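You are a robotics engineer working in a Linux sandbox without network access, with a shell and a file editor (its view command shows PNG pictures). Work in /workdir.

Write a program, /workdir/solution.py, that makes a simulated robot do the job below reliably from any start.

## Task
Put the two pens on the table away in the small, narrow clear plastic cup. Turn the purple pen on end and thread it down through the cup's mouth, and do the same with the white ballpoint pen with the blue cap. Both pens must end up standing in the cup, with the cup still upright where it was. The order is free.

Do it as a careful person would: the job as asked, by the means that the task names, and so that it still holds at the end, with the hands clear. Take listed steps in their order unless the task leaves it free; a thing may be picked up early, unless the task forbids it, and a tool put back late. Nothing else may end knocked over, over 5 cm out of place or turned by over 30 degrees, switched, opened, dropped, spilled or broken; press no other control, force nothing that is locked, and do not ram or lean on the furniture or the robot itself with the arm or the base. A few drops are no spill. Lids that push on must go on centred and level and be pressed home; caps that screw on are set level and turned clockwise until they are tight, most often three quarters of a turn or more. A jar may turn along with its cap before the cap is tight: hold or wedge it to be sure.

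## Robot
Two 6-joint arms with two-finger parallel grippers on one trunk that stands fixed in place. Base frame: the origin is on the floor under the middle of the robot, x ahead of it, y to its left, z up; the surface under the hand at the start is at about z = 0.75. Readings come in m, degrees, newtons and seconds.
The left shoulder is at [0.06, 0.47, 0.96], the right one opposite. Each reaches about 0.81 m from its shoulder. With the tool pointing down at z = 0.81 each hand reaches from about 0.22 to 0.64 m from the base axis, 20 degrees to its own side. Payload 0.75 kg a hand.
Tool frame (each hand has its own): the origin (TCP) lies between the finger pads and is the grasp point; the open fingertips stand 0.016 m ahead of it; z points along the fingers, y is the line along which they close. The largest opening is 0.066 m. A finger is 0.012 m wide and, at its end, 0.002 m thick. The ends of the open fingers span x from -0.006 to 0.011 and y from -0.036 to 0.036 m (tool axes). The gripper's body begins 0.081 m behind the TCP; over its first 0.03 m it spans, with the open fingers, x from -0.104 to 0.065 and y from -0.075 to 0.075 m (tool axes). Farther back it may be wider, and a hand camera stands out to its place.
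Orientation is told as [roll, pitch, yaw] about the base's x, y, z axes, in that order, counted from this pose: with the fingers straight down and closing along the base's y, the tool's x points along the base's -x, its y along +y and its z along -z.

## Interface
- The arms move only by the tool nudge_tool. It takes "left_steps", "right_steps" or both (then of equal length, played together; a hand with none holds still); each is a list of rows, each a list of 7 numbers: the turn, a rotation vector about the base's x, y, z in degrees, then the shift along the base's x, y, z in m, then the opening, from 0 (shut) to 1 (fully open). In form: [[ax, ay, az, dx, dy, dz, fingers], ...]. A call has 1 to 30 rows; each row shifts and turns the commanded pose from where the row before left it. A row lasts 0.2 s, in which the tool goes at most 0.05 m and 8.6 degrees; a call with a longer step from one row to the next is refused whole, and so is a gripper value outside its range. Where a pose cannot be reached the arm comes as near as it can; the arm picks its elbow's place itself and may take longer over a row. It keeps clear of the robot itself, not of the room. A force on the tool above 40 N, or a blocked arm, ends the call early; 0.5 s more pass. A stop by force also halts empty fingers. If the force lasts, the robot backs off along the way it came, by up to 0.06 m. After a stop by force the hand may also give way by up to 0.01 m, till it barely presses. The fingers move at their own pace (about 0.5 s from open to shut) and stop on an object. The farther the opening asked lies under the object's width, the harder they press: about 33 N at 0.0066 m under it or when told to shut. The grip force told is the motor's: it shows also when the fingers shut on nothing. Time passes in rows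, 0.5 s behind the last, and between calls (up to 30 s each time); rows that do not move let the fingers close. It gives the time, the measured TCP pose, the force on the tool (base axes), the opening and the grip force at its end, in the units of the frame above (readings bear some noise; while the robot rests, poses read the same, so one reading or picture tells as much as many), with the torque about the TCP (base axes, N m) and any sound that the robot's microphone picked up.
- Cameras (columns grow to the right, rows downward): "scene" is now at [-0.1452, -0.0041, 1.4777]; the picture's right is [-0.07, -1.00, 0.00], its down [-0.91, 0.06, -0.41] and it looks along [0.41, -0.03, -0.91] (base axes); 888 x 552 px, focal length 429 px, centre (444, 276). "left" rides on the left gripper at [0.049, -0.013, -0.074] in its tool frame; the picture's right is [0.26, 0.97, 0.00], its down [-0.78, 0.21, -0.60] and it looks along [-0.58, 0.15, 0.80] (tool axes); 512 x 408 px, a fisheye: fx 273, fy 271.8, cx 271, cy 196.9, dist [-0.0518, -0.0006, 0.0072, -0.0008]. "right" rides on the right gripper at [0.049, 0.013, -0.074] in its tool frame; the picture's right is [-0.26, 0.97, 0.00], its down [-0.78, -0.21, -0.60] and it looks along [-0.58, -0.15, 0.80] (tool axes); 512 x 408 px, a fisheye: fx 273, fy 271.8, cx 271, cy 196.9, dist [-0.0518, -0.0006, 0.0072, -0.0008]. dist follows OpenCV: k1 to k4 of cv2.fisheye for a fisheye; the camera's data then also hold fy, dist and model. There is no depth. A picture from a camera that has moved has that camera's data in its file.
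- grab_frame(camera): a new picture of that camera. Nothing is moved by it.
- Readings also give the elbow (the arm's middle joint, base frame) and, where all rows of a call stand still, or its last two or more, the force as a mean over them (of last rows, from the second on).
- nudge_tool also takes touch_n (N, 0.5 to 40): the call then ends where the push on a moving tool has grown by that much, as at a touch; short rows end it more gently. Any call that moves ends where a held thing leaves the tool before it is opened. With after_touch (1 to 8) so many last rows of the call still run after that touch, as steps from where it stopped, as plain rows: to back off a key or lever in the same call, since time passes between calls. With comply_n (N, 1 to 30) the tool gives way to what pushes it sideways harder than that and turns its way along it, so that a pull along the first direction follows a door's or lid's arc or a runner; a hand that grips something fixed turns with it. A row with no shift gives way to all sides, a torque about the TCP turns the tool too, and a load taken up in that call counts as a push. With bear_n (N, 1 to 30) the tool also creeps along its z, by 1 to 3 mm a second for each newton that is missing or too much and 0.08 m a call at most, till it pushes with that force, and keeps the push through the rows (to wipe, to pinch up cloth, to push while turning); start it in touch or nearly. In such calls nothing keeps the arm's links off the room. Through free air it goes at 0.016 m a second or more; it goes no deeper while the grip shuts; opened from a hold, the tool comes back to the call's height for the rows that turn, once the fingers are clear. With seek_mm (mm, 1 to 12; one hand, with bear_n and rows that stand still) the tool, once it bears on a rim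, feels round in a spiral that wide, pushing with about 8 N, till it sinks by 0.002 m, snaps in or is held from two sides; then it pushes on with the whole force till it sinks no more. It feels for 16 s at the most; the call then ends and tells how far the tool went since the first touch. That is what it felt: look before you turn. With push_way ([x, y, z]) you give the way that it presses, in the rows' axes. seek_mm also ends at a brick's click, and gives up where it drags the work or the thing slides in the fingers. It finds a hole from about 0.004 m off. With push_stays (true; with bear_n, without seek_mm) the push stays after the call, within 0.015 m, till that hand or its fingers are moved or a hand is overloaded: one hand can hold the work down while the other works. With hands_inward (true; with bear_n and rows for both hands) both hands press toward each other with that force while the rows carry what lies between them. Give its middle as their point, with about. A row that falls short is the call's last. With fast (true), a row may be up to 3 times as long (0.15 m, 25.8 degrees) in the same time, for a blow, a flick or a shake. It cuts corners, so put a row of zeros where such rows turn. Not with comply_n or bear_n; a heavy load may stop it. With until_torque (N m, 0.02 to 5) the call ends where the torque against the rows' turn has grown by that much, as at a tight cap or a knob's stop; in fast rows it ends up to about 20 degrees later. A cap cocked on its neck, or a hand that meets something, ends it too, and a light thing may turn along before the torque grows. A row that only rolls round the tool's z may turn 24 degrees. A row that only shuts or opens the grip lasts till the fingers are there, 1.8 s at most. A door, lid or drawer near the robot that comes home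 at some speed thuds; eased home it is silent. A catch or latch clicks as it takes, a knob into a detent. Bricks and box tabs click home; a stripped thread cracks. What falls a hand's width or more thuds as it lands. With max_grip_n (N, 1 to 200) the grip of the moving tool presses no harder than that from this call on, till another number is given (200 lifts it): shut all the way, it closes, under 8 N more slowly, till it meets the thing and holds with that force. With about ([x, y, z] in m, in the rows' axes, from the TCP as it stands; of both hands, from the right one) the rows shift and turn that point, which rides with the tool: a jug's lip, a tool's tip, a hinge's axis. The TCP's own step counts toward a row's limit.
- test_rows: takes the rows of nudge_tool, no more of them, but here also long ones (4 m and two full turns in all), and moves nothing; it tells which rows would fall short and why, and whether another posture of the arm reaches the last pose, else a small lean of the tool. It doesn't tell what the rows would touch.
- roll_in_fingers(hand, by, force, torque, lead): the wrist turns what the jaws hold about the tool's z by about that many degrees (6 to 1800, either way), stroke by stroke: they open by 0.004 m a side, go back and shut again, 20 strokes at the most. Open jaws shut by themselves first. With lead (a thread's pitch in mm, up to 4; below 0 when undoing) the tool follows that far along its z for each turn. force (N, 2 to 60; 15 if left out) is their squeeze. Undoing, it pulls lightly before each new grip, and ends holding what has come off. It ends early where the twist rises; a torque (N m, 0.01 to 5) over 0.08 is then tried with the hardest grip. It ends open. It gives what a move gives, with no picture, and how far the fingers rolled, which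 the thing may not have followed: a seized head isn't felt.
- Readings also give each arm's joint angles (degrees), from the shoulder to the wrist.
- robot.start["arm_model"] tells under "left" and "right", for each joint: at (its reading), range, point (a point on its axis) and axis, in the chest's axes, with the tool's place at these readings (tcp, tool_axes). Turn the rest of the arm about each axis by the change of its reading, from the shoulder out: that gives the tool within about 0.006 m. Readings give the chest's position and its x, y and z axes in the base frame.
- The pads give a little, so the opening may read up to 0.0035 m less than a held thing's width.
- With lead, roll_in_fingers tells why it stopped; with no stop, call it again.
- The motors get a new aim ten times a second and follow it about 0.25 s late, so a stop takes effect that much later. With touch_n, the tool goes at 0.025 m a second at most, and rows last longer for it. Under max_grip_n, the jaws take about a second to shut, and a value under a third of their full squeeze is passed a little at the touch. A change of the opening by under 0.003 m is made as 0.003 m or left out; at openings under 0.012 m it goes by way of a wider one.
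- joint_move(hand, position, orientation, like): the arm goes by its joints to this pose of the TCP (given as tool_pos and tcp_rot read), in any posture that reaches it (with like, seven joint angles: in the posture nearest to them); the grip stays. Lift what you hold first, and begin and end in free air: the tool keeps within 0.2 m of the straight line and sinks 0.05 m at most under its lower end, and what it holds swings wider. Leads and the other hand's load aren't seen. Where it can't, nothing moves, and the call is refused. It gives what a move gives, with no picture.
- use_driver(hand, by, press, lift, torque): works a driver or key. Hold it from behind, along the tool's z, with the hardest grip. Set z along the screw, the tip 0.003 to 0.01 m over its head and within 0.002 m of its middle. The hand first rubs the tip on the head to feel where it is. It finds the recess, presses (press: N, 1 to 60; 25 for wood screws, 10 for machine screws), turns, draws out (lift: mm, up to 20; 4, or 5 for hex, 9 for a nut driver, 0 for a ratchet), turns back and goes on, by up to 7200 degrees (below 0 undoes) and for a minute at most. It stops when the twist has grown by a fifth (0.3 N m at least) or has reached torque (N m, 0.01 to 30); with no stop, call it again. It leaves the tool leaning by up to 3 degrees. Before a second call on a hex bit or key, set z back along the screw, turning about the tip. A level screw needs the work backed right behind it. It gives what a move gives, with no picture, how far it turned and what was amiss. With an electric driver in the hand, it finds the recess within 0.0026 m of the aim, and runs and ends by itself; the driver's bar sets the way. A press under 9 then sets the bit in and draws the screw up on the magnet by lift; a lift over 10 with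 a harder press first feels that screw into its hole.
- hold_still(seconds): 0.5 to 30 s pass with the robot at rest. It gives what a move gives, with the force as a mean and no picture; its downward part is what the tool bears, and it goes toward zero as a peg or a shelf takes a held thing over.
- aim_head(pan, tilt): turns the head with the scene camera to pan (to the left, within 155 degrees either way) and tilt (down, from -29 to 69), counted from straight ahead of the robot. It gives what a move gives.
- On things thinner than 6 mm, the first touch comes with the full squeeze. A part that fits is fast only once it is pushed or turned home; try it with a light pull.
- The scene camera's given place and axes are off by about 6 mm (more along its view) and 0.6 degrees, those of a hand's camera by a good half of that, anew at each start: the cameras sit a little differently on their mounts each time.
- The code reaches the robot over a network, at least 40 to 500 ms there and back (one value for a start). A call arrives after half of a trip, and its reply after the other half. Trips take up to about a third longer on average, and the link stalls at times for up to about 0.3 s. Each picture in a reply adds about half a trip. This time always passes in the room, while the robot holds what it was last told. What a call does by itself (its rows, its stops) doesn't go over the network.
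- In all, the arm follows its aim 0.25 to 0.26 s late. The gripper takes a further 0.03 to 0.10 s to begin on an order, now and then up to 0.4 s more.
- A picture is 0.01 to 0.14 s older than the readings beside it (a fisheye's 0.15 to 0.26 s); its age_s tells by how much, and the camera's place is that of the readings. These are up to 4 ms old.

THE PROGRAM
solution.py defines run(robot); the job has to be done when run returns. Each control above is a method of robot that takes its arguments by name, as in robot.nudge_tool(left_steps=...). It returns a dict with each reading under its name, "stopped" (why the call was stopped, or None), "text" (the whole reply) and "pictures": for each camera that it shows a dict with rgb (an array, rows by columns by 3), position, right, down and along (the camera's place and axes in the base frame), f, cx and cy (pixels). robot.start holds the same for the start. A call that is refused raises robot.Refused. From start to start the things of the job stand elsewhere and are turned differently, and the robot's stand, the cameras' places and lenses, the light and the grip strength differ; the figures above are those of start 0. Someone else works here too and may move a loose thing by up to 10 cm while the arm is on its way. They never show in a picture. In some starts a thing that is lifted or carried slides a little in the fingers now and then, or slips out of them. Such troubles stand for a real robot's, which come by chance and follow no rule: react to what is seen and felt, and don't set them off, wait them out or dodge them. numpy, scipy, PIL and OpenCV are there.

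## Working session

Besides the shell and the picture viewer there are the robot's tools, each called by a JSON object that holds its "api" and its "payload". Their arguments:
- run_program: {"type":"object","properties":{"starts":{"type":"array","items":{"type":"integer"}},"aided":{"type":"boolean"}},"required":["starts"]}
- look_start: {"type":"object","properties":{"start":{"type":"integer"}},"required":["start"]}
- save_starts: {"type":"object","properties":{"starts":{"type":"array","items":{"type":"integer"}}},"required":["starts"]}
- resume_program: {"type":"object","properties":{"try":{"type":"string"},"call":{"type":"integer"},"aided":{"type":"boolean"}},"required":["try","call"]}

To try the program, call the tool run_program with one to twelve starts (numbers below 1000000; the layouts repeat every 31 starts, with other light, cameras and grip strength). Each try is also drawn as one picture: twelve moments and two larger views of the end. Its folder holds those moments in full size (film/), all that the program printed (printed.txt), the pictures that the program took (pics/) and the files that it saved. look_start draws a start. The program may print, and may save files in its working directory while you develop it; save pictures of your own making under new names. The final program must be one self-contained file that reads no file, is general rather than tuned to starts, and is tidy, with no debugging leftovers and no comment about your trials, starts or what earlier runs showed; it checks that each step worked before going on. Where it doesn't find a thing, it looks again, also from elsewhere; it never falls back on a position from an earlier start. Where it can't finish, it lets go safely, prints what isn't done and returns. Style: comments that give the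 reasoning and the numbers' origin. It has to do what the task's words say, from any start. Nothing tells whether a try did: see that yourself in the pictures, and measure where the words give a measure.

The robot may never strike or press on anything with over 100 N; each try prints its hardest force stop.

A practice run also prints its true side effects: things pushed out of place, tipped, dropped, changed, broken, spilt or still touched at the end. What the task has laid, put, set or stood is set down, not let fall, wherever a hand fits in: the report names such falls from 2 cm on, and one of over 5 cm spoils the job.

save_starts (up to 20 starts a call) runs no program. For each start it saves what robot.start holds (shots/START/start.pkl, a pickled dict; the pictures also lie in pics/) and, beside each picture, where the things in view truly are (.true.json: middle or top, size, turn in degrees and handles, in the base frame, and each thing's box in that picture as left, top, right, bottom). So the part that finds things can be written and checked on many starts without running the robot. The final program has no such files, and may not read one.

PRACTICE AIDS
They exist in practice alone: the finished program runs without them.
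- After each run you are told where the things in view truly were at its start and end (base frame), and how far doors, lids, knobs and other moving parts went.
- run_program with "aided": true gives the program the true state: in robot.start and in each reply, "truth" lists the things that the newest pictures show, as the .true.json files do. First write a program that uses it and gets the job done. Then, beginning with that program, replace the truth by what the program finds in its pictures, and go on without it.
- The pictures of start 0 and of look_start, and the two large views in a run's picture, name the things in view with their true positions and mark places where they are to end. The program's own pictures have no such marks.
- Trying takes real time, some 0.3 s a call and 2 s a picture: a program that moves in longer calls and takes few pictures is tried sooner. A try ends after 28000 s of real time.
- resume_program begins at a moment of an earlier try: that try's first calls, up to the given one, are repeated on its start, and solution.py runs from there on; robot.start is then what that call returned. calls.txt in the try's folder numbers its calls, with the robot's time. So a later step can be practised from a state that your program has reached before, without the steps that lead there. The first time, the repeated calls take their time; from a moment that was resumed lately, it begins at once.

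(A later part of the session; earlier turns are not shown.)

{"api": "run_program", "payload": {"starts": [172,174,175,176,177,178,182,184,185]}}

```text
start 172: the program ran to its end; ended at 185 s after 120 calls; force stops 0; side effects: none; picture: runs/023_start172/film.png
truly, at the start (base frame, m): gel pen middle [0.388, -0.233, 0.757], turned -119.0 degrees; water measure middle [0.411, 0.112, 0.788], turned -170.0 degrees; ballpoint pen middle [0.323, 0.033, 0.755], turned 85.0 degrees; PAID stamp middle [0.32, 0.3, 0.789], turned -90.0 degrees; ink pad middle [0.49, 0.29, 0.758], turned -90.0 degrees; stapler arm middle [0.63, 0.131, 0.791], turned to -0.0 degrees (shut 0.0, open 9.0); water bill envelope middle [0.37, 0.43, 0.752], turned 96.0 degrees; calculator TOTAL key middle [0.593, 0.297, 0.768], slid to -0.0 (shut 0.0, open 0.002); stapler middle [0.63, 0.13, 0.766], turned 90.0 degrees; orange middle [0.553, -0.325, 0.788]; calculator TIMES key middle [0.593, 0.329, 0.768], slid to -0.0 (shut 0.0, open 0.002); apple middle [0.6, -0.253, 0.788], turned 90.0 degrees; calculator PLUS key middle [0.62, 0.297, 0.768], slid to -0.0 (shut 0.0, open 0.002); calculator 00 key middle [0.593, 0.361, 0.768], slid to -0.0 (shut 0.0, open 0.002); calculator 3 key middle [0.62, 0.329, 0.768], slid to -0.0 (shut 0.0, open 0.002); calculator MINUS key middle [0.647, 0.297, 0.768], slid to -0.0 (shut 0.0, open 0.002)
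truly, at the end (base frame, m): gel pen middle [0.409, 0.108, 0.826], turned 175.0 degrees; water measure middle [0.411, 0.112, 0.788], turned -170.0 degrees; ballpoint pen middle [0.415, 0.12, 0.826], turned -9.0 degrees; water bill envelope middle [0.37, 0.43, 0.752], turned 96.0 degrees; junk mail envelope middle [0.38, 0.57, 0.76], turned 94.0 degrees; junk mail envelope middle [0.38, 0.57, 0.756], turned 91.0 degrees; junk mail envelope middle [0.38, 0.57, 0.752], turned 88.0 degrees; PAID stamp middle [0.32, 0.3, 0.789], turned -90.0 degrees; orange middle [0.553, -0.325, 0.788]; junk mail envelope middle [0.38, 0.7, 0.76], turned 94.0 degrees; ink pad middle [0.49, 0.29, 0.758], turned -90.0 degrees; junk mail envelope middle [0.38, 0.7, 0.756], turned 91.0 degrees; junk mail envelope middle [0.38, 0.7, 0.752], turned 88.0 degrees; calculator 0 key middle [0.593, 0.393, 0.768], slid to -0.0 (shut 0.0, open 0.002); calculator 00 key middle [0.593, 0.361, 0.768], slid to -0.0 (shut 0.0, open 0.002); calculator TIMES key middle [0.593, 0.329, 0.768], slid to -0.0 (shut 0.0, open 0.002)
truly, parts that move: stapler arm turns from 0 (shut) to 9 (open) degrees: -0 at the start, -0 to -0 on the way, -0 at the end; calculator TOTAL key slides from 0 (shut) to 2 (open) mm: -0 at the start, -0 to -0 on the way, -0 at the end; calculator TIMES key slides from 0 (shut) to 2 (open) mm: -0 at the start, -0 to -0 on the way, -0 at the end; calculator PLUS key slides from 0 (shut) to 2 (open) mm: -0 at the start, -0 to -0 on the way, -0 at the end; calculator 00 key slides from 0 (shut) to 2 (open) mm: -0 at the start, -0 to -0 on the way, -0 at the end; calculator 3 key slides from 0 (shut) to 2 (open) mm: -0 at the start, -0 to -0 on the way, -0 at the end; calculator MINUS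 key slides from 0 (shut) to 2 (open) mm: -0 at the start, -0 to -0 on the way, -0 at the end; calculator 0 key slides from 0 (shut) to 2 (open) mm: -0 at the start, -0 to -0 on the way, -0 at the end
The purple pen stands in the cup.
The white pen stands in the cup.

start 174: the program ran to its end; ended at 266 s after 158 calls; force stops 0; side effects: none; picture: runs/023_start174/film.png
truly, at the start (base frame, m): gel pen middle [0.339, -0.15, 0.757], turned 115.0 degrees; water measure middle [0.391, 0.02, 0.788], turned 106.0 degrees; ballpoint pen middle [0.34, 0.146, 0.755], turned -36.0 degrees; PAID stamp middle [0.32, 0.35, 0.789], turned -90.0 degrees; ink pad middle [0.49, 0.34, 0.758], turned -90.0 degrees; orange middle [0.553, -0.275, 0.788]; apple middle [0.6, -0.203, 0.788], turned 90.0 degrees; stapler arm middle [0.63, 0.181, 0.791], turned to -0.0 degrees (shut 0.0, open 9.0); fruit bowl middle [0.6, -0.25, 0.786], turned 90.0 degrees; stapler middle [0.63, 0.18, 0.766], turned 90.0 degrees; calculator TOTAL key middle [0.593, 0.347, 0.768], slid to -0.0 (shut 0.0, open 0.002); apple middle [0.641, -0.274, 0.788], turned -170.0 degrees; water bill envelope middle [0.37, 0.48, 0.752], turned 96.0 degrees; calculator TIMES key middle [0.593, 0.379, 0.768], slid to -0.0 (shut 0.0, open 0.002); calculator PLUS key middle [0.62, 0.347, 0.768], slid to -0.0 (shut 0.0, open 0.002)
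truly, at the end (base frame, m): gel pen middle [0.389, 0.019, 0.826], turned -31.0 degrees; water measure middle [0.391, 0.02, 0.788], turned 106.0 degrees; ballpoint pen middle [0.398, 0.03, 0.826], turned 31.0 degrees; PAID stamp middle [0.32, 0.35, 0.789], turned -90.0 degrees; water bill envelope middle [0.37, 0.48, 0.752], turned 96.0 degrees; junk mail envelope middle [0.38, 0.62, 0.76], turned 94.0 degrees; junk mail envelope middle [0.38, 0.62, 0.756], turned 91.0 degrees; junk mail envelope middle [0.38, 0.62, 0.752], turned 88.0 degrees; ink pad middle [0.49, 0.34, 0.758], turned -90.0 degrees; calculator 0 key middle [0.593, 0.443, 0.768], slid to -0.0 (shut 0.0, open 0.002); calculator 00 key middle [0.593, 0.411, 0.768], slid to -0.0 (shut 0.0, open 0.002); calculator TIMES key middle [0.593, 0.379, 0.768], slid to -0.0 (shut 0.0, open 0.002); orange middle [0.553, -0.275, 0.788]; calculator TOTAL key middle [0.593, 0.347, 0.768], slid to -0.0 (shut 0.0, open 0.002); calculator 1 key middle [0.62, 0.443, 0.768], slid to -0.0 (shut 0.0, open 0.002); calculator 2 key middle [0.62, 0.411, 0.768], slid to -0.0 (shut 0.0, open 0.002)
truly, parts that move: stapler arm turns from 0 (shut) to 9 (open) degrees: -0 at the start, -0 to -0 on the way, -0 at the end; calculator TOTAL key slides from 0 (shut) to 2 (open) mm: -0 at the start, -0 to -0 on the way, -0 at the end; calculator TIMES key slides from 0 (shut) to 2 (open) mm: -0 at the start, -0 to -0 on the way, -0 at the end; calculator PLUS key slides from 0 (shut) to 2 (open) mm: -0 at the start, -0 to -0 on the way, -0 at the end; calculator 0 key slides from 0 (shut) to 2 (open) mm: -0 at the start, -0 to -0 on the way, -0 at the end; calculator 00 key slides from 0 (shut) to 2 (open) mm: -0 at the start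, -0 to -0 on the way, -0 at the end; calculator 1 key slides from 0 (shut) to 2 (open) mm: -0 at the start, -0 to -0 on the way, -0 at the end; calculator 2 key slides from 0 (shut) to 2 (open) mm: -0 at the start, -0 to -0 on the way, -0 at the end
Starting this step anew: left arm: the pen has slipped out
The purple pen stands in the cup.
The white pen stands in the cup.

start 175: the program ran to its end; ended at 289 s after 150 calls; force stops 0; side effects: none; picture: runs/023_start175/film.png
truly, at the start (base frame, m): gel pen middle [0.523, -0.089, 0.757], turned -94.0 degrees; water measure middle [0.489, 0.012, 0.788], turned 24.0 degrees; ballpoint pen middle [0.531, 0.204, 0.755], turned 150.0 degrees; PAID stamp middle [0.32, 0.35, 0.789], turned -90.0 degrees; ink pad middle [0.49, 0.34, 0.758], turned -90.0 degrees; orange middle [0.553, -0.275, 0.788]; apple middle [0.6, -0.203, 0.788], turned 90.0 degrees; stapler arm middle [0.63, 0.182, 0.791], turned to -0.0 degrees (shut 0.0, open 9.0); fruit bowl middle [0.6, -0.25, 0.786], turned 90.0 degrees; stapler middle [0.63, 0.18, 0.766], turned 90.0 degrees; calculator TOTAL key middle [0.593, 0.347, 0.768], slid to -0.0 (shut 0.0, open 0.002); water bill envelope middle [0.37, 0.48, 0.752], turned 96.0 degrees; apple middle [0.641, -0.273, 0.788], turned -170.0 degrees; calculator TIMES key middle [0.593, 0.379, 0.768], slid to -0.0 (shut 0.0, open 0.002); calculator PLUS key middle [0.62, 0.347, 0.768], slid to -0.0 (shut 0.0, open 0.002); calculator 00 key middle [0.593, 0.411, 0.768], slid to -0.0 (shut 0.0, open 0.002)
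truly, at the end (base frame, m): gel pen middle [0.487, 0.011, 0.826], turned 43.0 degrees; water measure middle [0.489, 0.012, 0.788], turned 24.0 degrees; ballpoint pen middle [0.496, 0.022, 0.826], turned -20.0 degrees; water bill envelope middle [0.37, 0.48, 0.752], turned 96.0 degrees; PAID stamp middle [0.32, 0.35, 0.789], turned -90.0 degrees; junk mail envelope middle [0.38, 0.62, 0.76], turned 94.0 degrees; junk mail envelope middle [0.38, 0.62, 0.756], turned 91.0 degrees; junk mail envelope middle [0.38, 0.62, 0.752], turned 88.0 degrees; ink pad middle [0.49, 0.34, 0.758], turned -90.0 degrees; calculator 0 key middle [0.593, 0.443, 0.768], slid to -0.0 (shut 0.0, open 0.002); calculator 00 key middle [0.593, 0.411, 0.768], slid to -0.0 (shut 0.0, open 0.002); calculator TIMES key middle [0.593, 0.379, 0.768], slid to -0.0 (shut 0.0, open 0.002); orange middle [0.553, -0.275, 0.788]; calculator TOTAL key middle [0.593, 0.347, 0.768], slid to -0.0 (shut 0.0, open 0.002); calculator 1 key middle [0.62, 0.443, 0.768], slid to -0.0 (shut 0.0, open 0.002); calculator 2 key middle [0.62, 0.411, 0.768], slid to -0.0 (shut 0.0, open 0.002)
truly, parts that move: stapler arm turns from 0 (shut) to 9 (open) degrees: -0 at the start, -0 to -0 on the way, -0 at the end; calculator TOTAL key slides from 0 (shut) to 2 (open) mm: -0 at the start, -0 to -0 on the way, -0 at the end; calculator TIMES key slides from 0 (shut) to 2 (open) mm: -0 at the start, -0 to -0 on the way, -0 at the end; calculator PLUS key slides from 0 (shut) to 2 (open) mm: -0 at the start, -0 to -0 on the way, -0 at the end; calculator 00 key slides from 0 (shut) to 2 (open) mm: -0 at the start, -0 to -0 on the way, -0 at the end; calculator 0 key slides from 0 (shut) to 2 (open) mm: -0 at the start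, -0 to -0 on the way, -0 at the end; calculator 1 key slides from 0 (shut) to 2 (open) mm: -0 at the start, -0 to -0 on the way, -0 at the end; calculator MINUS key slides from 0 (shut) to 2 (open) mm: -0 at the start, -0 to -0 on the way, -0 at the end
Starting this step anew: right arm: the pen has slipped out
The purple pen stands in the cup.
The white pen stands in the cup.

start 176: the program ran to its end; ended at 185 s after 117 calls; force stops 0; side effects: none; picture: runs/023_start176/film.png
truly, at the start (base frame, m): gel pen middle [0.344, -0.147, 0.757], turned 127.0 degrees; water measure middle [0.544, 0.076, 0.788], turned -54.0 degrees; ballpoint pen middle [0.352, 0.037, 0.755], turned -6.0 degrees; PAID stamp middle [0.37, 0.3, 0.789], turned -90.0 degrees
truly, at the end (base frame, m): gel pen middle [0.538, 0.072, 0.826], turned 157.0 degrees; water measure middle [0.544, 0.076, 0.788], turned -54.0 degrees; ballpoint pen middle [0.547, 0.083, 0.826], turned 157.0 degrees; water bill envelope middle [0.42, 0.43, 0.752], turned 96.0 degrees; junk mail envelope middle [0.43, 0.57, 0.76], turned 94.0 degrees; PAID stamp middle [0.37, 0.3, 0.789], turned -90.0 degrees; junk mail envelope middle [0.43, 0.57, 0.756], turned 91.0 degrees; junk mail envelope middle [0.43, 0.57, 0.752], turned 88.0 degrees; junk mail envelope middle [0.43, 0.7, 0.76], turned 94.0 degrees; junk mail envelope middle [0.43, 0.7, 0.756], turned 91.0 degrees; junk mail envelope middle [0.43, 0.7, 0.752], turned 88.0 degrees; ink pad middle [0.54, 0.29, 0.758], turned -90.0 degrees; orange middle [0.603, -0.325, 0.788]; calculator 0 key middle [0.643, 0.393, 0.768], slid to -0.0 (shut 0.0, open 0.002); calculator 00 key middle [0.643, 0.361, 0.768], slid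 to -0.0 (shut 0.0, open 0.002); calculator TIMES key middle [0.643, 0.329, 0.768], slid to -0.0 (shut 0.0, open 0.002)
truly, parts that move: calculator 0 key slides from 0 (shut) to 2 (open) mm: -0 at the start, -0 to -0 on the way, -0 at the end; calculator 00 key slides from 0 (shut) to 2 (open) mm: -0 at the start, -0 to -0 on the way, -0 at the end; calculator TIMES key slides from 0 (shut) to 2 (open) mm: -0 at the start, -0 to -0 on the way, -0 at the end; calculator 1 key slides from 0 (shut) to 2 (open) mm: -0 at the start, -0 to -0 on the way, -0 at the end; stapler arm turns from 0 (shut) to 9 (open) degrees: -0 at the start, -0 to -0 on the way, -0 at the end; calculator TOTAL key slides from 0 (shut) to 2 (open) mm: -0 at the start, -0 to -0 on the way, -0 at the end; calculator PLUS key slides from 0 (shut) to 2 (open) mm: -0 at the start, -0 to -0 on the way, -0 at the end; calculator 3 key slides from 0 (shut) to 2 (open) mm: -0 at the start, -0 to -0 on the way, -0 at the end
The purple pen stands in the cup.
The white pen stands in the cup.

start 177: the program ran to its end; ended at 196 s after 113 calls; force stops 0; side effects: none; picture: runs/023_start177/film.png
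truly, at the start (base frame, m): gel pen middle [0.41, -0.17, 0.757], turned -141.0 degrees; water measure middle [0.607, -0.112, 0.788], turned 23.0 degrees; ballpoint pen middle [0.41, 0.063, 0.755], turned 22.0 degrees; PAID stamp middle [0.37, 0.25, 0.789], turned -90.0 degrees; ink pad middle [0.54, 0.24, 0.758], turned -90.0 degrees; orange middle [0.603, -0.375, 0.788]; apple middle [0.65, -0.303, 0.788], turned 90.0 degrees; water bill envelope middle [0.42, 0.38, 0.752], turned 96.0 degrees; fruit bowl middle [0.65, -0.35, 0.786], turned 90.0 degrees; calculator TOTAL key middle [0.643, 0.247, 0.768], slid to -0.0 (shut 0.0, open 0.002); stapler arm middle [0.68, 0.081, 0.791], turned to -0.0 degrees (shut 0.0, open 9.0); calculator TIMES key middle [0.643, 0.279, 0.768], slid to -0.0 (shut 0.0, open 0.002); apple middle [0.691, -0.374, 0.788], turned -170.0 degrees; stapler middle [0.68, 0.08, 0.766], turned 90.0 degrees; calculator PLUS key middle [0.67, 0.247, 0.768], slid to -0.0 (shut 0.0, open 0.002); calculator 00 key middle [0.643, 0.311, 0.768], slid to -0.0 (shut 0.0, open 0.002)
truly, at the end (base frame, m): gel pen middle [0.606, -0.109, 0.826], turned 2.0 degrees; water measure middle [0.608, -0.109, 0.788], turned 24.0 degrees; ballpoint pen middle [0.61, -0.097, 0.826], turned 120.0 degrees; junk mail envelope middle [0.43, 0.52, 0.76], turned 94.0 degrees; junk mail envelope middle [0.43, 0.52, 0.756], turned 91.0 degrees; junk mail envelope middle [0.43, 0.52, 0.752], turned 88.0 degrees; water bill envelope middle [0.42, 0.38, 0.752], turned 96.0 degrees; junk mail envelope middle [0.43, 0.65, 0.76], turned 94.0 degrees; PAID stamp middle [0.37, 0.25, 0.789], turned -90.0 degrees; junk mail envelope middle [0.43, 0.65, 0.756], turned 91.0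 degrees; junk mail envelope middle [0.43, 0.65, 0.752], turned 88.0 degrees; orange middle [0.603, -0.375, 0.788]; ink pad middle [0.54, 0.24, 0.758], turned -90.0 degrees; calculator 0 key middle [0.643, 0.343, 0.768], slid to -0.0 (shut 0.0, open 0.002); fruit bowl middle [0.65, -0.35, 0.786], turned 90.0 degrees; apple middle [0.65, -0.303, 0.788], turned 90.0 degrees
truly, parts that move: calculator TOTAL key slides from 0 (shut) to 2 (open) mm: -0 at the start, -0 to -0 on the way, -0 at the end; stapler arm turns from 0 (shut) to 9 (open) degrees: -0 at the start, -0 to -0 on the way, -0 at the end; calculator TIMES key slides from 0 (shut) to 2 (open) mm: -0 at the start, -0 to -0 on the way, -0 at the end; calculator PLUS key slides from 0 (shut) to 2 (open) mm: -0 at the start, -0 to -0 on the way, -0 at the end; calculator 00 key slides from 0 (shut) to 2 (open) mm: -0 at the start, -0 to -0 on the way, -0 at the end; calculator 0 key slides from 0 (shut) to 2 (open) mm: -0 at the start, -0 to -0 on the way, -0 at the end; calculator MINUS key slides from 0 (shut) to 2 (open) mm: -0 at the start, -0 to -0 on the way, -0 at the end; calculator 3 key slides from 0 (shut) to 2 (open) mm: -0 at the start, -0 to -0 on the way, -0 at the end
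The purple pen stands in the cup.
The white pen stands in the cup.

start 178: the program ran to its end; ended at 251 s after 144 calls; force stops 0; side effects: none; picture: runs/023_start178/film.png
truly, at the start (base frame, m): gel pen middle [0.526, -0.178, 0.757], turned -82.0 degrees; water measure middle [0.369, -0.115, 0.788], turned 167.0 degrees; ballpoint pen middle [0.479, 0.004, 0.755], turned -4.0 degrees; PAID stamp middle [0.37, 0.25, 0.789], turned -90.0 degrees; ink pad middle [0.54, 0.24, 0.758], turned -90.0 degrees; orange middle [0.603, -0.375, 0.788]; apple middle [0.65, -0.303, 0.788], turned 90.0 degrees; water bill envelope middle [0.42, 0.38, 0.752], turned 96.0 degrees; stapler arm middle [0.68, 0.081, 0.791], turned to -0.0 degrees (shut 0.0, open 9.0); fruit bowl middle [0.65, -0.35, 0.786], turned 90.0 degrees; calculator TOTAL key middle [0.643, 0.247, 0.768], slid to -0.0 (shut 0.0, open 0.002); stapler middle [0.68, 0.08, 0.766], turned 90.0 degrees; calculator TIMES key middle [0.643, 0.279, 0.768], slid to -0.0 (shut 0.0, open 0.002); calculator PLUS key middle [0.67, 0.247, 0.768], slid to -0.0 (shut 0.0, open 0.002); apple middle [0.691, -0.374, 0.788], turned -170.0 degrees; calculator 00 key middle [0.643, 0.311, 0.768], slid to -0.0 (shut 0.0, open 0.002)
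truly, at the end (base frame, m): gel pen middle [0.368, -0.118, 0.826], turned 154.0 degrees; water measure middle [0.369, -0.115, 0.788], turned 167.0 degrees; ballpoint pen middle [0.371, -0.107, 0.826], turned -145.0 degrees; junk mail envelope middle [0.43, 0.52, 0.76], turned 94.0 degrees; junk mail envelope middle [0.43, 0.52, 0.756], turned 91.0 degrees; junk mail envelope middle [0.43, 0.52, 0.752], turned 88.0 degrees; water bill envelope middle [0.42, 0.38, 0.752], turned 96.0 degrees; PAID stamp middle [0.37, 0.25, 0.789], turned -90.0 degrees; junk mail envelope middle [0.43, 0.65, 0.76], turned 94.0 degrees; junk mail envelope middle [0.43, 0.65, 0.756], turned 91.0 degrees; junk mail envelope middle [0.43, 0.65, 0.752], turned 88.0 degrees; orange middle [0.603, -0.375, 0.788]; ink pad middle [0.54, 0.24, 0.758], turned -90.0 degrees; calculator 0 key middle [0.643, 0.343, 0.768], slid to -0.0 (shut 0.0, open 0.002); fruit bowl middle [0.65, -0.35, 0.786], turned 90.0 degrees; apple middle [0.65, -0.303, 0.788], turned 90.0 degrees
truly, parts that move: stapler arm turns from 0 (shut) to 9 (open) degrees: -0 at the start, -0 to -0 on the way, -0 at the end; calculator TOTAL key slides from 0 (shut) to 2 (open) mm: -0 at the start, -0 to -0 on the way, -0 at the end; calculator TIMES key slides from 0 (shut) to 2 (open) mm: -0 at the start, -0 to -0 on the way, -0 at the end; calculator PLUS key slides from 0 (shut) to 2 (open) mm: -0 at the start, -0 to -0 on the way, -0 at the end; calculator 00 key slides from 0 (shut) to 2 (open) mm: -0 at the start, -0 to -0 on the way, -0 at the end; calculator 0 key slides from 0 (shut) to 2 (open) mm: -0 at the start, -0 to -0 on the way, -0 at the end; calculator MINUS key slides from 0 (shut) to 2 (open) mm: -0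 at the start, -0 to -0 on the way, -0 at the end; calculator 3 key slides from 0 (shut) to 2 (open) mm: -0 at the start, -0 to -0 on the way, -0 at the end
Starting this step anew: right arm: the pen has slipped out
The purple pen stands in the cup.
The white pen stands in the cup.

start 182: the program ran to its end; ended at 181 s after 118 calls; force stops 0; side effects: none; picture: runs/023_start182/film.png
truly, at the start (base frame, m): gel pen middle [0.332, -0.24, 0.757], turned -45.0 degrees; water measure middle [0.611, 0.005, 0.788], turned -168.0 degrees; ballpoint pen middle [0.496, 0.124, 0.755], turned -83.0 degrees; PAID stamp middle [0.37, 0.25, 0.789], turned -90.0 degrees; ink pad middle [0.54, 0.24, 0.758], turned -90.0 degrees; water bill envelope middle [0.42, 0.38, 0.752], turned 96.0 degrees; calculator TOTAL key middle [0.643, 0.247, 0.768], slid to -0.0 (shut 0.0, open 0.002); stapler arm middle [0.68, 0.081, 0.791], turned to -0.0 degrees (shut 0.0, open 9.0); calculator TIMES key middle [0.643, 0.279, 0.768], slid to -0.0 (shut 0.0, open 0.002); stapler middle [0.68, 0.08, 0.766], turned 90.0 degrees; calculator PLUS key middle [0.67, 0.247, 0.768], slid to -0.0 (shut 0.0, open 0.002); calculator 00 key middle [0.643, 0.311, 0.768], slid to -0.0 (shut 0.0, open 0.002); orange middle [0.603, -0.375, 0.788]; apple middle [0.65, -0.303, 0.788], turned 90.0 degrees; calculator 3 key middle [0.67, 0.279, 0.768], slid to -0.0 (shut 0.0, open 0.002)
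truly, at the end (base frame, m): gel pen middle [0.612, 0.002, 0.826], turned -15.0 degrees; water measure middle [0.611, 0.005, 0.788], turned -168.0 degrees; ballpoint pen middle [0.613, 0.015, 0.826], turned 12.0 degrees; junk mail envelope middle [0.43, 0.52, 0.76], turned 94.0 degrees; junk mail envelope middle [0.43, 0.52, 0.756], turned 91.0 degrees; junk mail envelope middle [0.43, 0.52, 0.752], turned 88.0 degrees; water bill envelope middle [0.42, 0.38, 0.752], turned 96.0 degrees; PAID stamp middle [0.37, 0.25, 0.789], turned -90.0 degrees; junk mail envelope middle [0.43, 0.65, 0.76], turned 94.0 degrees; junk mail envelope middle [0.43, 0.65, 0.756], turned 91.0 degrees; junk mail envelope middle [0.43, 0.65, 0.752], turned 88.0 degrees; orange middle [0.603, -0.375, 0.788]; ink pad middle [0.54, 0.24, 0.758], turned -90.0 degrees; fruit bowl middle [0.65, -0.35, 0.786], turned 90.0 degrees; calculator 0 key middle [0.643, 0.343, 0.768], slid to -0.0 (shut 0.0, open 0.002); apple middle [0.65, -0.303, 0.788], turned 90.0 degrees
truly, parts that move: calculator TOTAL key slides from 0 (shut) to 2 (open) mm: -0 at the start, -0 to -0 on the way, -0 at the end; stapler arm turns from 0 (shut) to 9 (open) degrees: -0 at the start, -0 to -0 on the way, -0 at the end; calculator TIMES key slides from 0 (shut) to 2 (open) mm: -0 at the start, -0 to -0 on the way, -0 at the end; calculator PLUS key slides from 0 (shut) to 2 (open) mm: -0 at the start, -0 to -0 on the way, -0 at the end; calculator 00 key slides from 0 (shut) to 2 (open) mm: -0 at the start, -0 to -0 on the way, -0 at the end; calculator 3 key slides from 0 (shut) to 2 (open) mm: -0 at the start, -0 to -0 on the way, -0 at the end; calculator 0 key slides from 0 (shut) to 2 (open) mm: -0 at the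 start, -0 to -0 on the way, -0 at the end; calculator 1 key slides from 0 (shut) to 2 (open) mm: -0 at the start, -0 to -0 on the way, -0 at the end
The purple pen stands in the cup.
The white pen stands in the cup.

start 184: the program ran to its end; ended at 234 s after 119 calls; force stops 0; side effects: none; picture: runs/023_start184/film.png
truly, at the start (base frame, m): gel pen middle [0.415, -0.258, 0.757], turned -67.0 degrees; water measure middle [0.597, 0.052, 0.788], turned 13.0 degrees; ballpoint pen middle [0.344, 0.112, 0.755], turned -63.0 degrees; PAID stamp middle [0.37, 0.25, 0.789], turned -90.0 degrees; ink pad middle [0.54, 0.24, 0.758], turned -90.0 degrees; water bill envelope middle [0.42, 0.38, 0.752], turned 96.0 degrees; calculator TOTAL key middle [0.643, 0.247, 0.768], slid to -0.0 (shut 0.0, open 0.002); stapler arm middle [0.68, 0.081, 0.791], turned to -0.0 degrees (shut 0.0, open 9.0); calculator TIMES key middle [0.643, 0.279, 0.768], slid to -0.0 (shut 0.0, open 0.002); apple middle [0.65, -0.303, 0.788], turned 90.0 degrees; orange middle [0.603, -0.375, 0.788]; stapler middle [0.68, 0.08, 0.766], turned 90.0 degrees; calculator PLUS key middle [0.67, 0.247, 0.768], slid to -0.0 (shut 0.0, open 0.002); calculator 00 key middle [0.643, 0.311, 0.768], slid to -0.0 (shut 0.0, open 0.002); calculator 3 key middle [0.67, 0.279, 0.768], slid to -0.0 (shut 0.0, open 0.002)
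truly, at the end (base frame, m): gel pen middle [0.601, 0.044, 0.826], turned -36.0 degrees; water measure middle [0.597, 0.052, 0.788], turned 13.0 degrees; ballpoint pen middle [0.597, 0.061, 0.826], turned -153.0 degrees; junk mail envelope middle [0.43, 0.52, 0.76], turned 94.0 degrees; junk mail envelope middle [0.43, 0.52, 0.756], turned 91.0 degrees; junk mail envelope middle [0.43, 0.52, 0.752], turned 88.0 degrees; water bill envelope middle [0.42, 0.38, 0.752], turned 96.0 degrees; PAID stamp middle [0.37, 0.25, 0.789], turned -90.0 degrees; junk mail envelope middle [0.43, 0.65, 0.76], turned 94.0 degrees; junk mail envelope middle [0.43, 0.65, 0.756], turned 91.0 degrees; junk mail envelope middle [0.43, 0.65, 0.752], turned 88.0 degrees; orange middle [0.603, -0.375, 0.788]; ink pad middle [0.54, 0.24, 0.758], turned -90.0 degrees; calculator 0 key middle [0.643, 0.343, 0.768], slid to -0.0 (shut 0.0, open 0.002); fruit bowl middle [0.65, -0.35, 0.786], turned 90.0 degrees; apple middle [0.65, -0.303, 0.788], turned 90.0 degrees
truly, parts that move: calculator TOTAL key slides from 0 (shut) to 2 (open) mm: -0 at the start, -0 to -0 on the way, -0 at the end; stapler arm turns from 0 (shut) to 9 (open) degrees: -0 at the start, -0 to -0 on the way, -0 at the end; calculator TIMES key slides from 0 (shut) to 2 (open) mm: -0 at the start, -0 to -0 on the way, -0 at the end; calculator PLUS key slides from 0 (shut) to 2 (open) mm: -0 at the start, -0 to -0 on the way, -0 at the end; calculator 00 key slides from 0 (shut) to 2 (open) mm: -0 at the start, -0 to -0 on the way, -0 at the end; calculator 3 key slides from 0 (shut) to 2 (open) mm: -0 at the start, -0 to -0 on the way, -0 at the end; calculator 0 key slides from 0 (shut) to 2 (open) mm: -0 at the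 start, -0 to -0 on the way, -0 at the end; calculator MINUS key slides from 0 (shut) to 2 (open) mm: -0 at the start, -0 to -0 on the way, -0 at the end
The purple pen stands in the cup.
The white pen stands in the cup.

start 185: the program ran to its end; ended at 223 s after 122 calls; force stops 0; side effects: none; picture: runs/023_start185/film.png
truly, at the start (base frame, m): gel pen middle [0.34, -0.261, 0.757], turned -143.0 degrees; water measure middle [0.354, -0.081, 0.788], turned -14.0 degrees; ballpoint pen middle [0.485, 0.129, 0.755], turned -117.0 degrees; PAID stamp middle [0.32, 0.3, 0.789], turned -90.0 degrees; ink pad middle [0.49, 0.29, 0.758], turned -90.0 degrees; stapler arm middle [0.63, 0.131, 0.791], turned to -0.0 degrees (shut 0.0, open 9.0); stapler middle [0.63, 0.13, 0.766], turned 90.0 degrees; calculator TOTAL key middle [0.593, 0.297, 0.768], slid to -0.0 (shut 0.0, open 0.002); calculator PLUS key middle [0.62, 0.297, 0.768], slid to -0.0 (shut 0.0, open 0.002); calculator TIMES key middle [0.593, 0.329, 0.768], slid to -0.0 (shut 0.0, open 0.002); water bill envelope middle [0.37, 0.43, 0.752], turned 96.0 degrees; calculator 3 key middle [0.62, 0.329, 0.768], slid to -0.0 (shut 0.0, open 0.002); calculator MINUS key middle [0.647, 0.297, 0.768], slid to -0.0 (shut 0.0, open 0.002); calculator 00 key middle [0.593, 0.361, 0.768], slid to -0.0 (shut 0.0, open 0.002)
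truly, at the end (base frame, m): gel pen middle [0.351, -0.079, 0.826], turned 10.0 degrees; water measure middle [0.354, -0.081, 0.788], turned -14.0 degrees; ballpoint pen middle [0.36, -0.072, 0.826], turned 4.0 degrees; water bill envelope middle [0.37, 0.43, 0.752], turned 96.0 degrees; junk mail envelope middle [0.38, 0.57, 0.76], turned 94.0 degrees; junk mail envelope middle [0.38, 0.57, 0.756], turned 91.0 degrees; junk mail envelope middle [0.38, 0.57, 0.752], turned 88.0 degrees; PAID stamp middle [0.32, 0.3, 0.789], turned -90.0 degrees; ink pad middle [0.49, 0.29, 0.758], turned -90.0 degrees; junk mail envelope middle [0.38, 0.7, 0.76], turned 94.0 degrees; orange middle [0.553, -0.325, 0.788]; junk mail envelope middle [0.38, 0.7, 0.756], turned 91.0 degrees; junk mail envelope middle [0.38, 0.7, 0.752], turned 88.0 degrees; calculator 0 key middle [0.593, 0.393, 0.768], slid to -0.0 (shut 0.0, open 0.002); calculator 00 key middle [0.593, 0.361, 0.768], slid to -0.0 (shut 0.0, open 0.002); calculator TIMES key middle [0.593, 0.329, 0.768], slid to -0.0 (shut 0.0, open 0.002)
truly, parts that move: stapler arm turns from 0 (shut) to 9 (open) degrees: -0 at the start, -0 to -0 on the way, -0 at the end; calculator TOTAL key slides from 0 (shut) to 2 (open) mm: -0 at the start, -0 to -0 on the way, -0 at the end; calculator PLUS key slides from 0 (shut) to 2 (open) mm: -0 at the start, -0 to -0 on the way, -0 at the end; calculator TIMES key slides from 0 (shut) to 2 (open) mm: -0 at the start, -0 to -0 on the way, -0 at the end; calculator 3 key slides from 0 (shut) to 2 (open) mm: -0 at the start, -0 to -0 on the way, -0 at the end; calculator MINUS key slides from 0 (shut) to 2 (open) mm: -0 at the start, -0 to -0 on the way, -0 at the end; calculator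 00 key slides from 0 (shut) to 2 (open) mm: -0 at the start, -0 to -0 on the way, -0 at the end; calculator 0 key slides from 0 (shut) to 2 (open) mm: -0 at the start, -0 to -0 on the way, -0 at the end
The purple pen stands in the cup.
The white pen stands in the cup.
```

```bash
cd /workdir && md5sum solution.py /tmp/final_018.py && wc -l solution.py && python3 -m py_compile solution.py && echo compiled && grep -nE "truth|open\(|pickle|\.json|imwrite|imread" solution.py; ls runs | tail -12
```

```text
966e36efdfa54d003d4d8c64dd6fb5eb  solution.py
966e36efdfa54d003d4d8c64dd6fb5eb  /tmp/final_018.py
1276 solution.py
compiled
022_start166
022_start169
022_start170
023_start172
023_start174
023_start175
023_start176
023_start177
023_start178
023_start182
023_start184
023_start185
```

View /workdir/runs/023_start177/film.png

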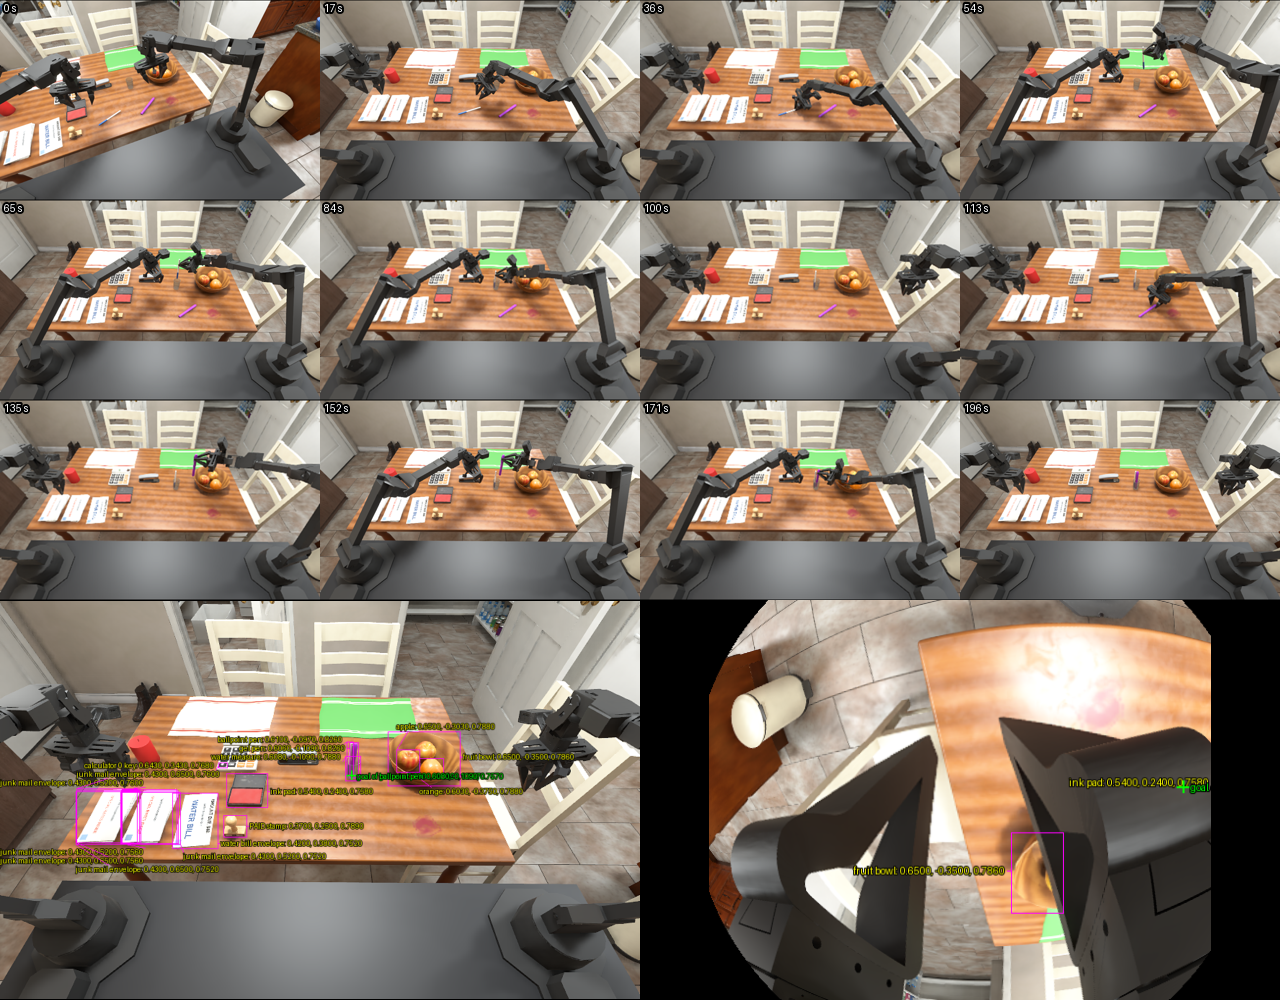

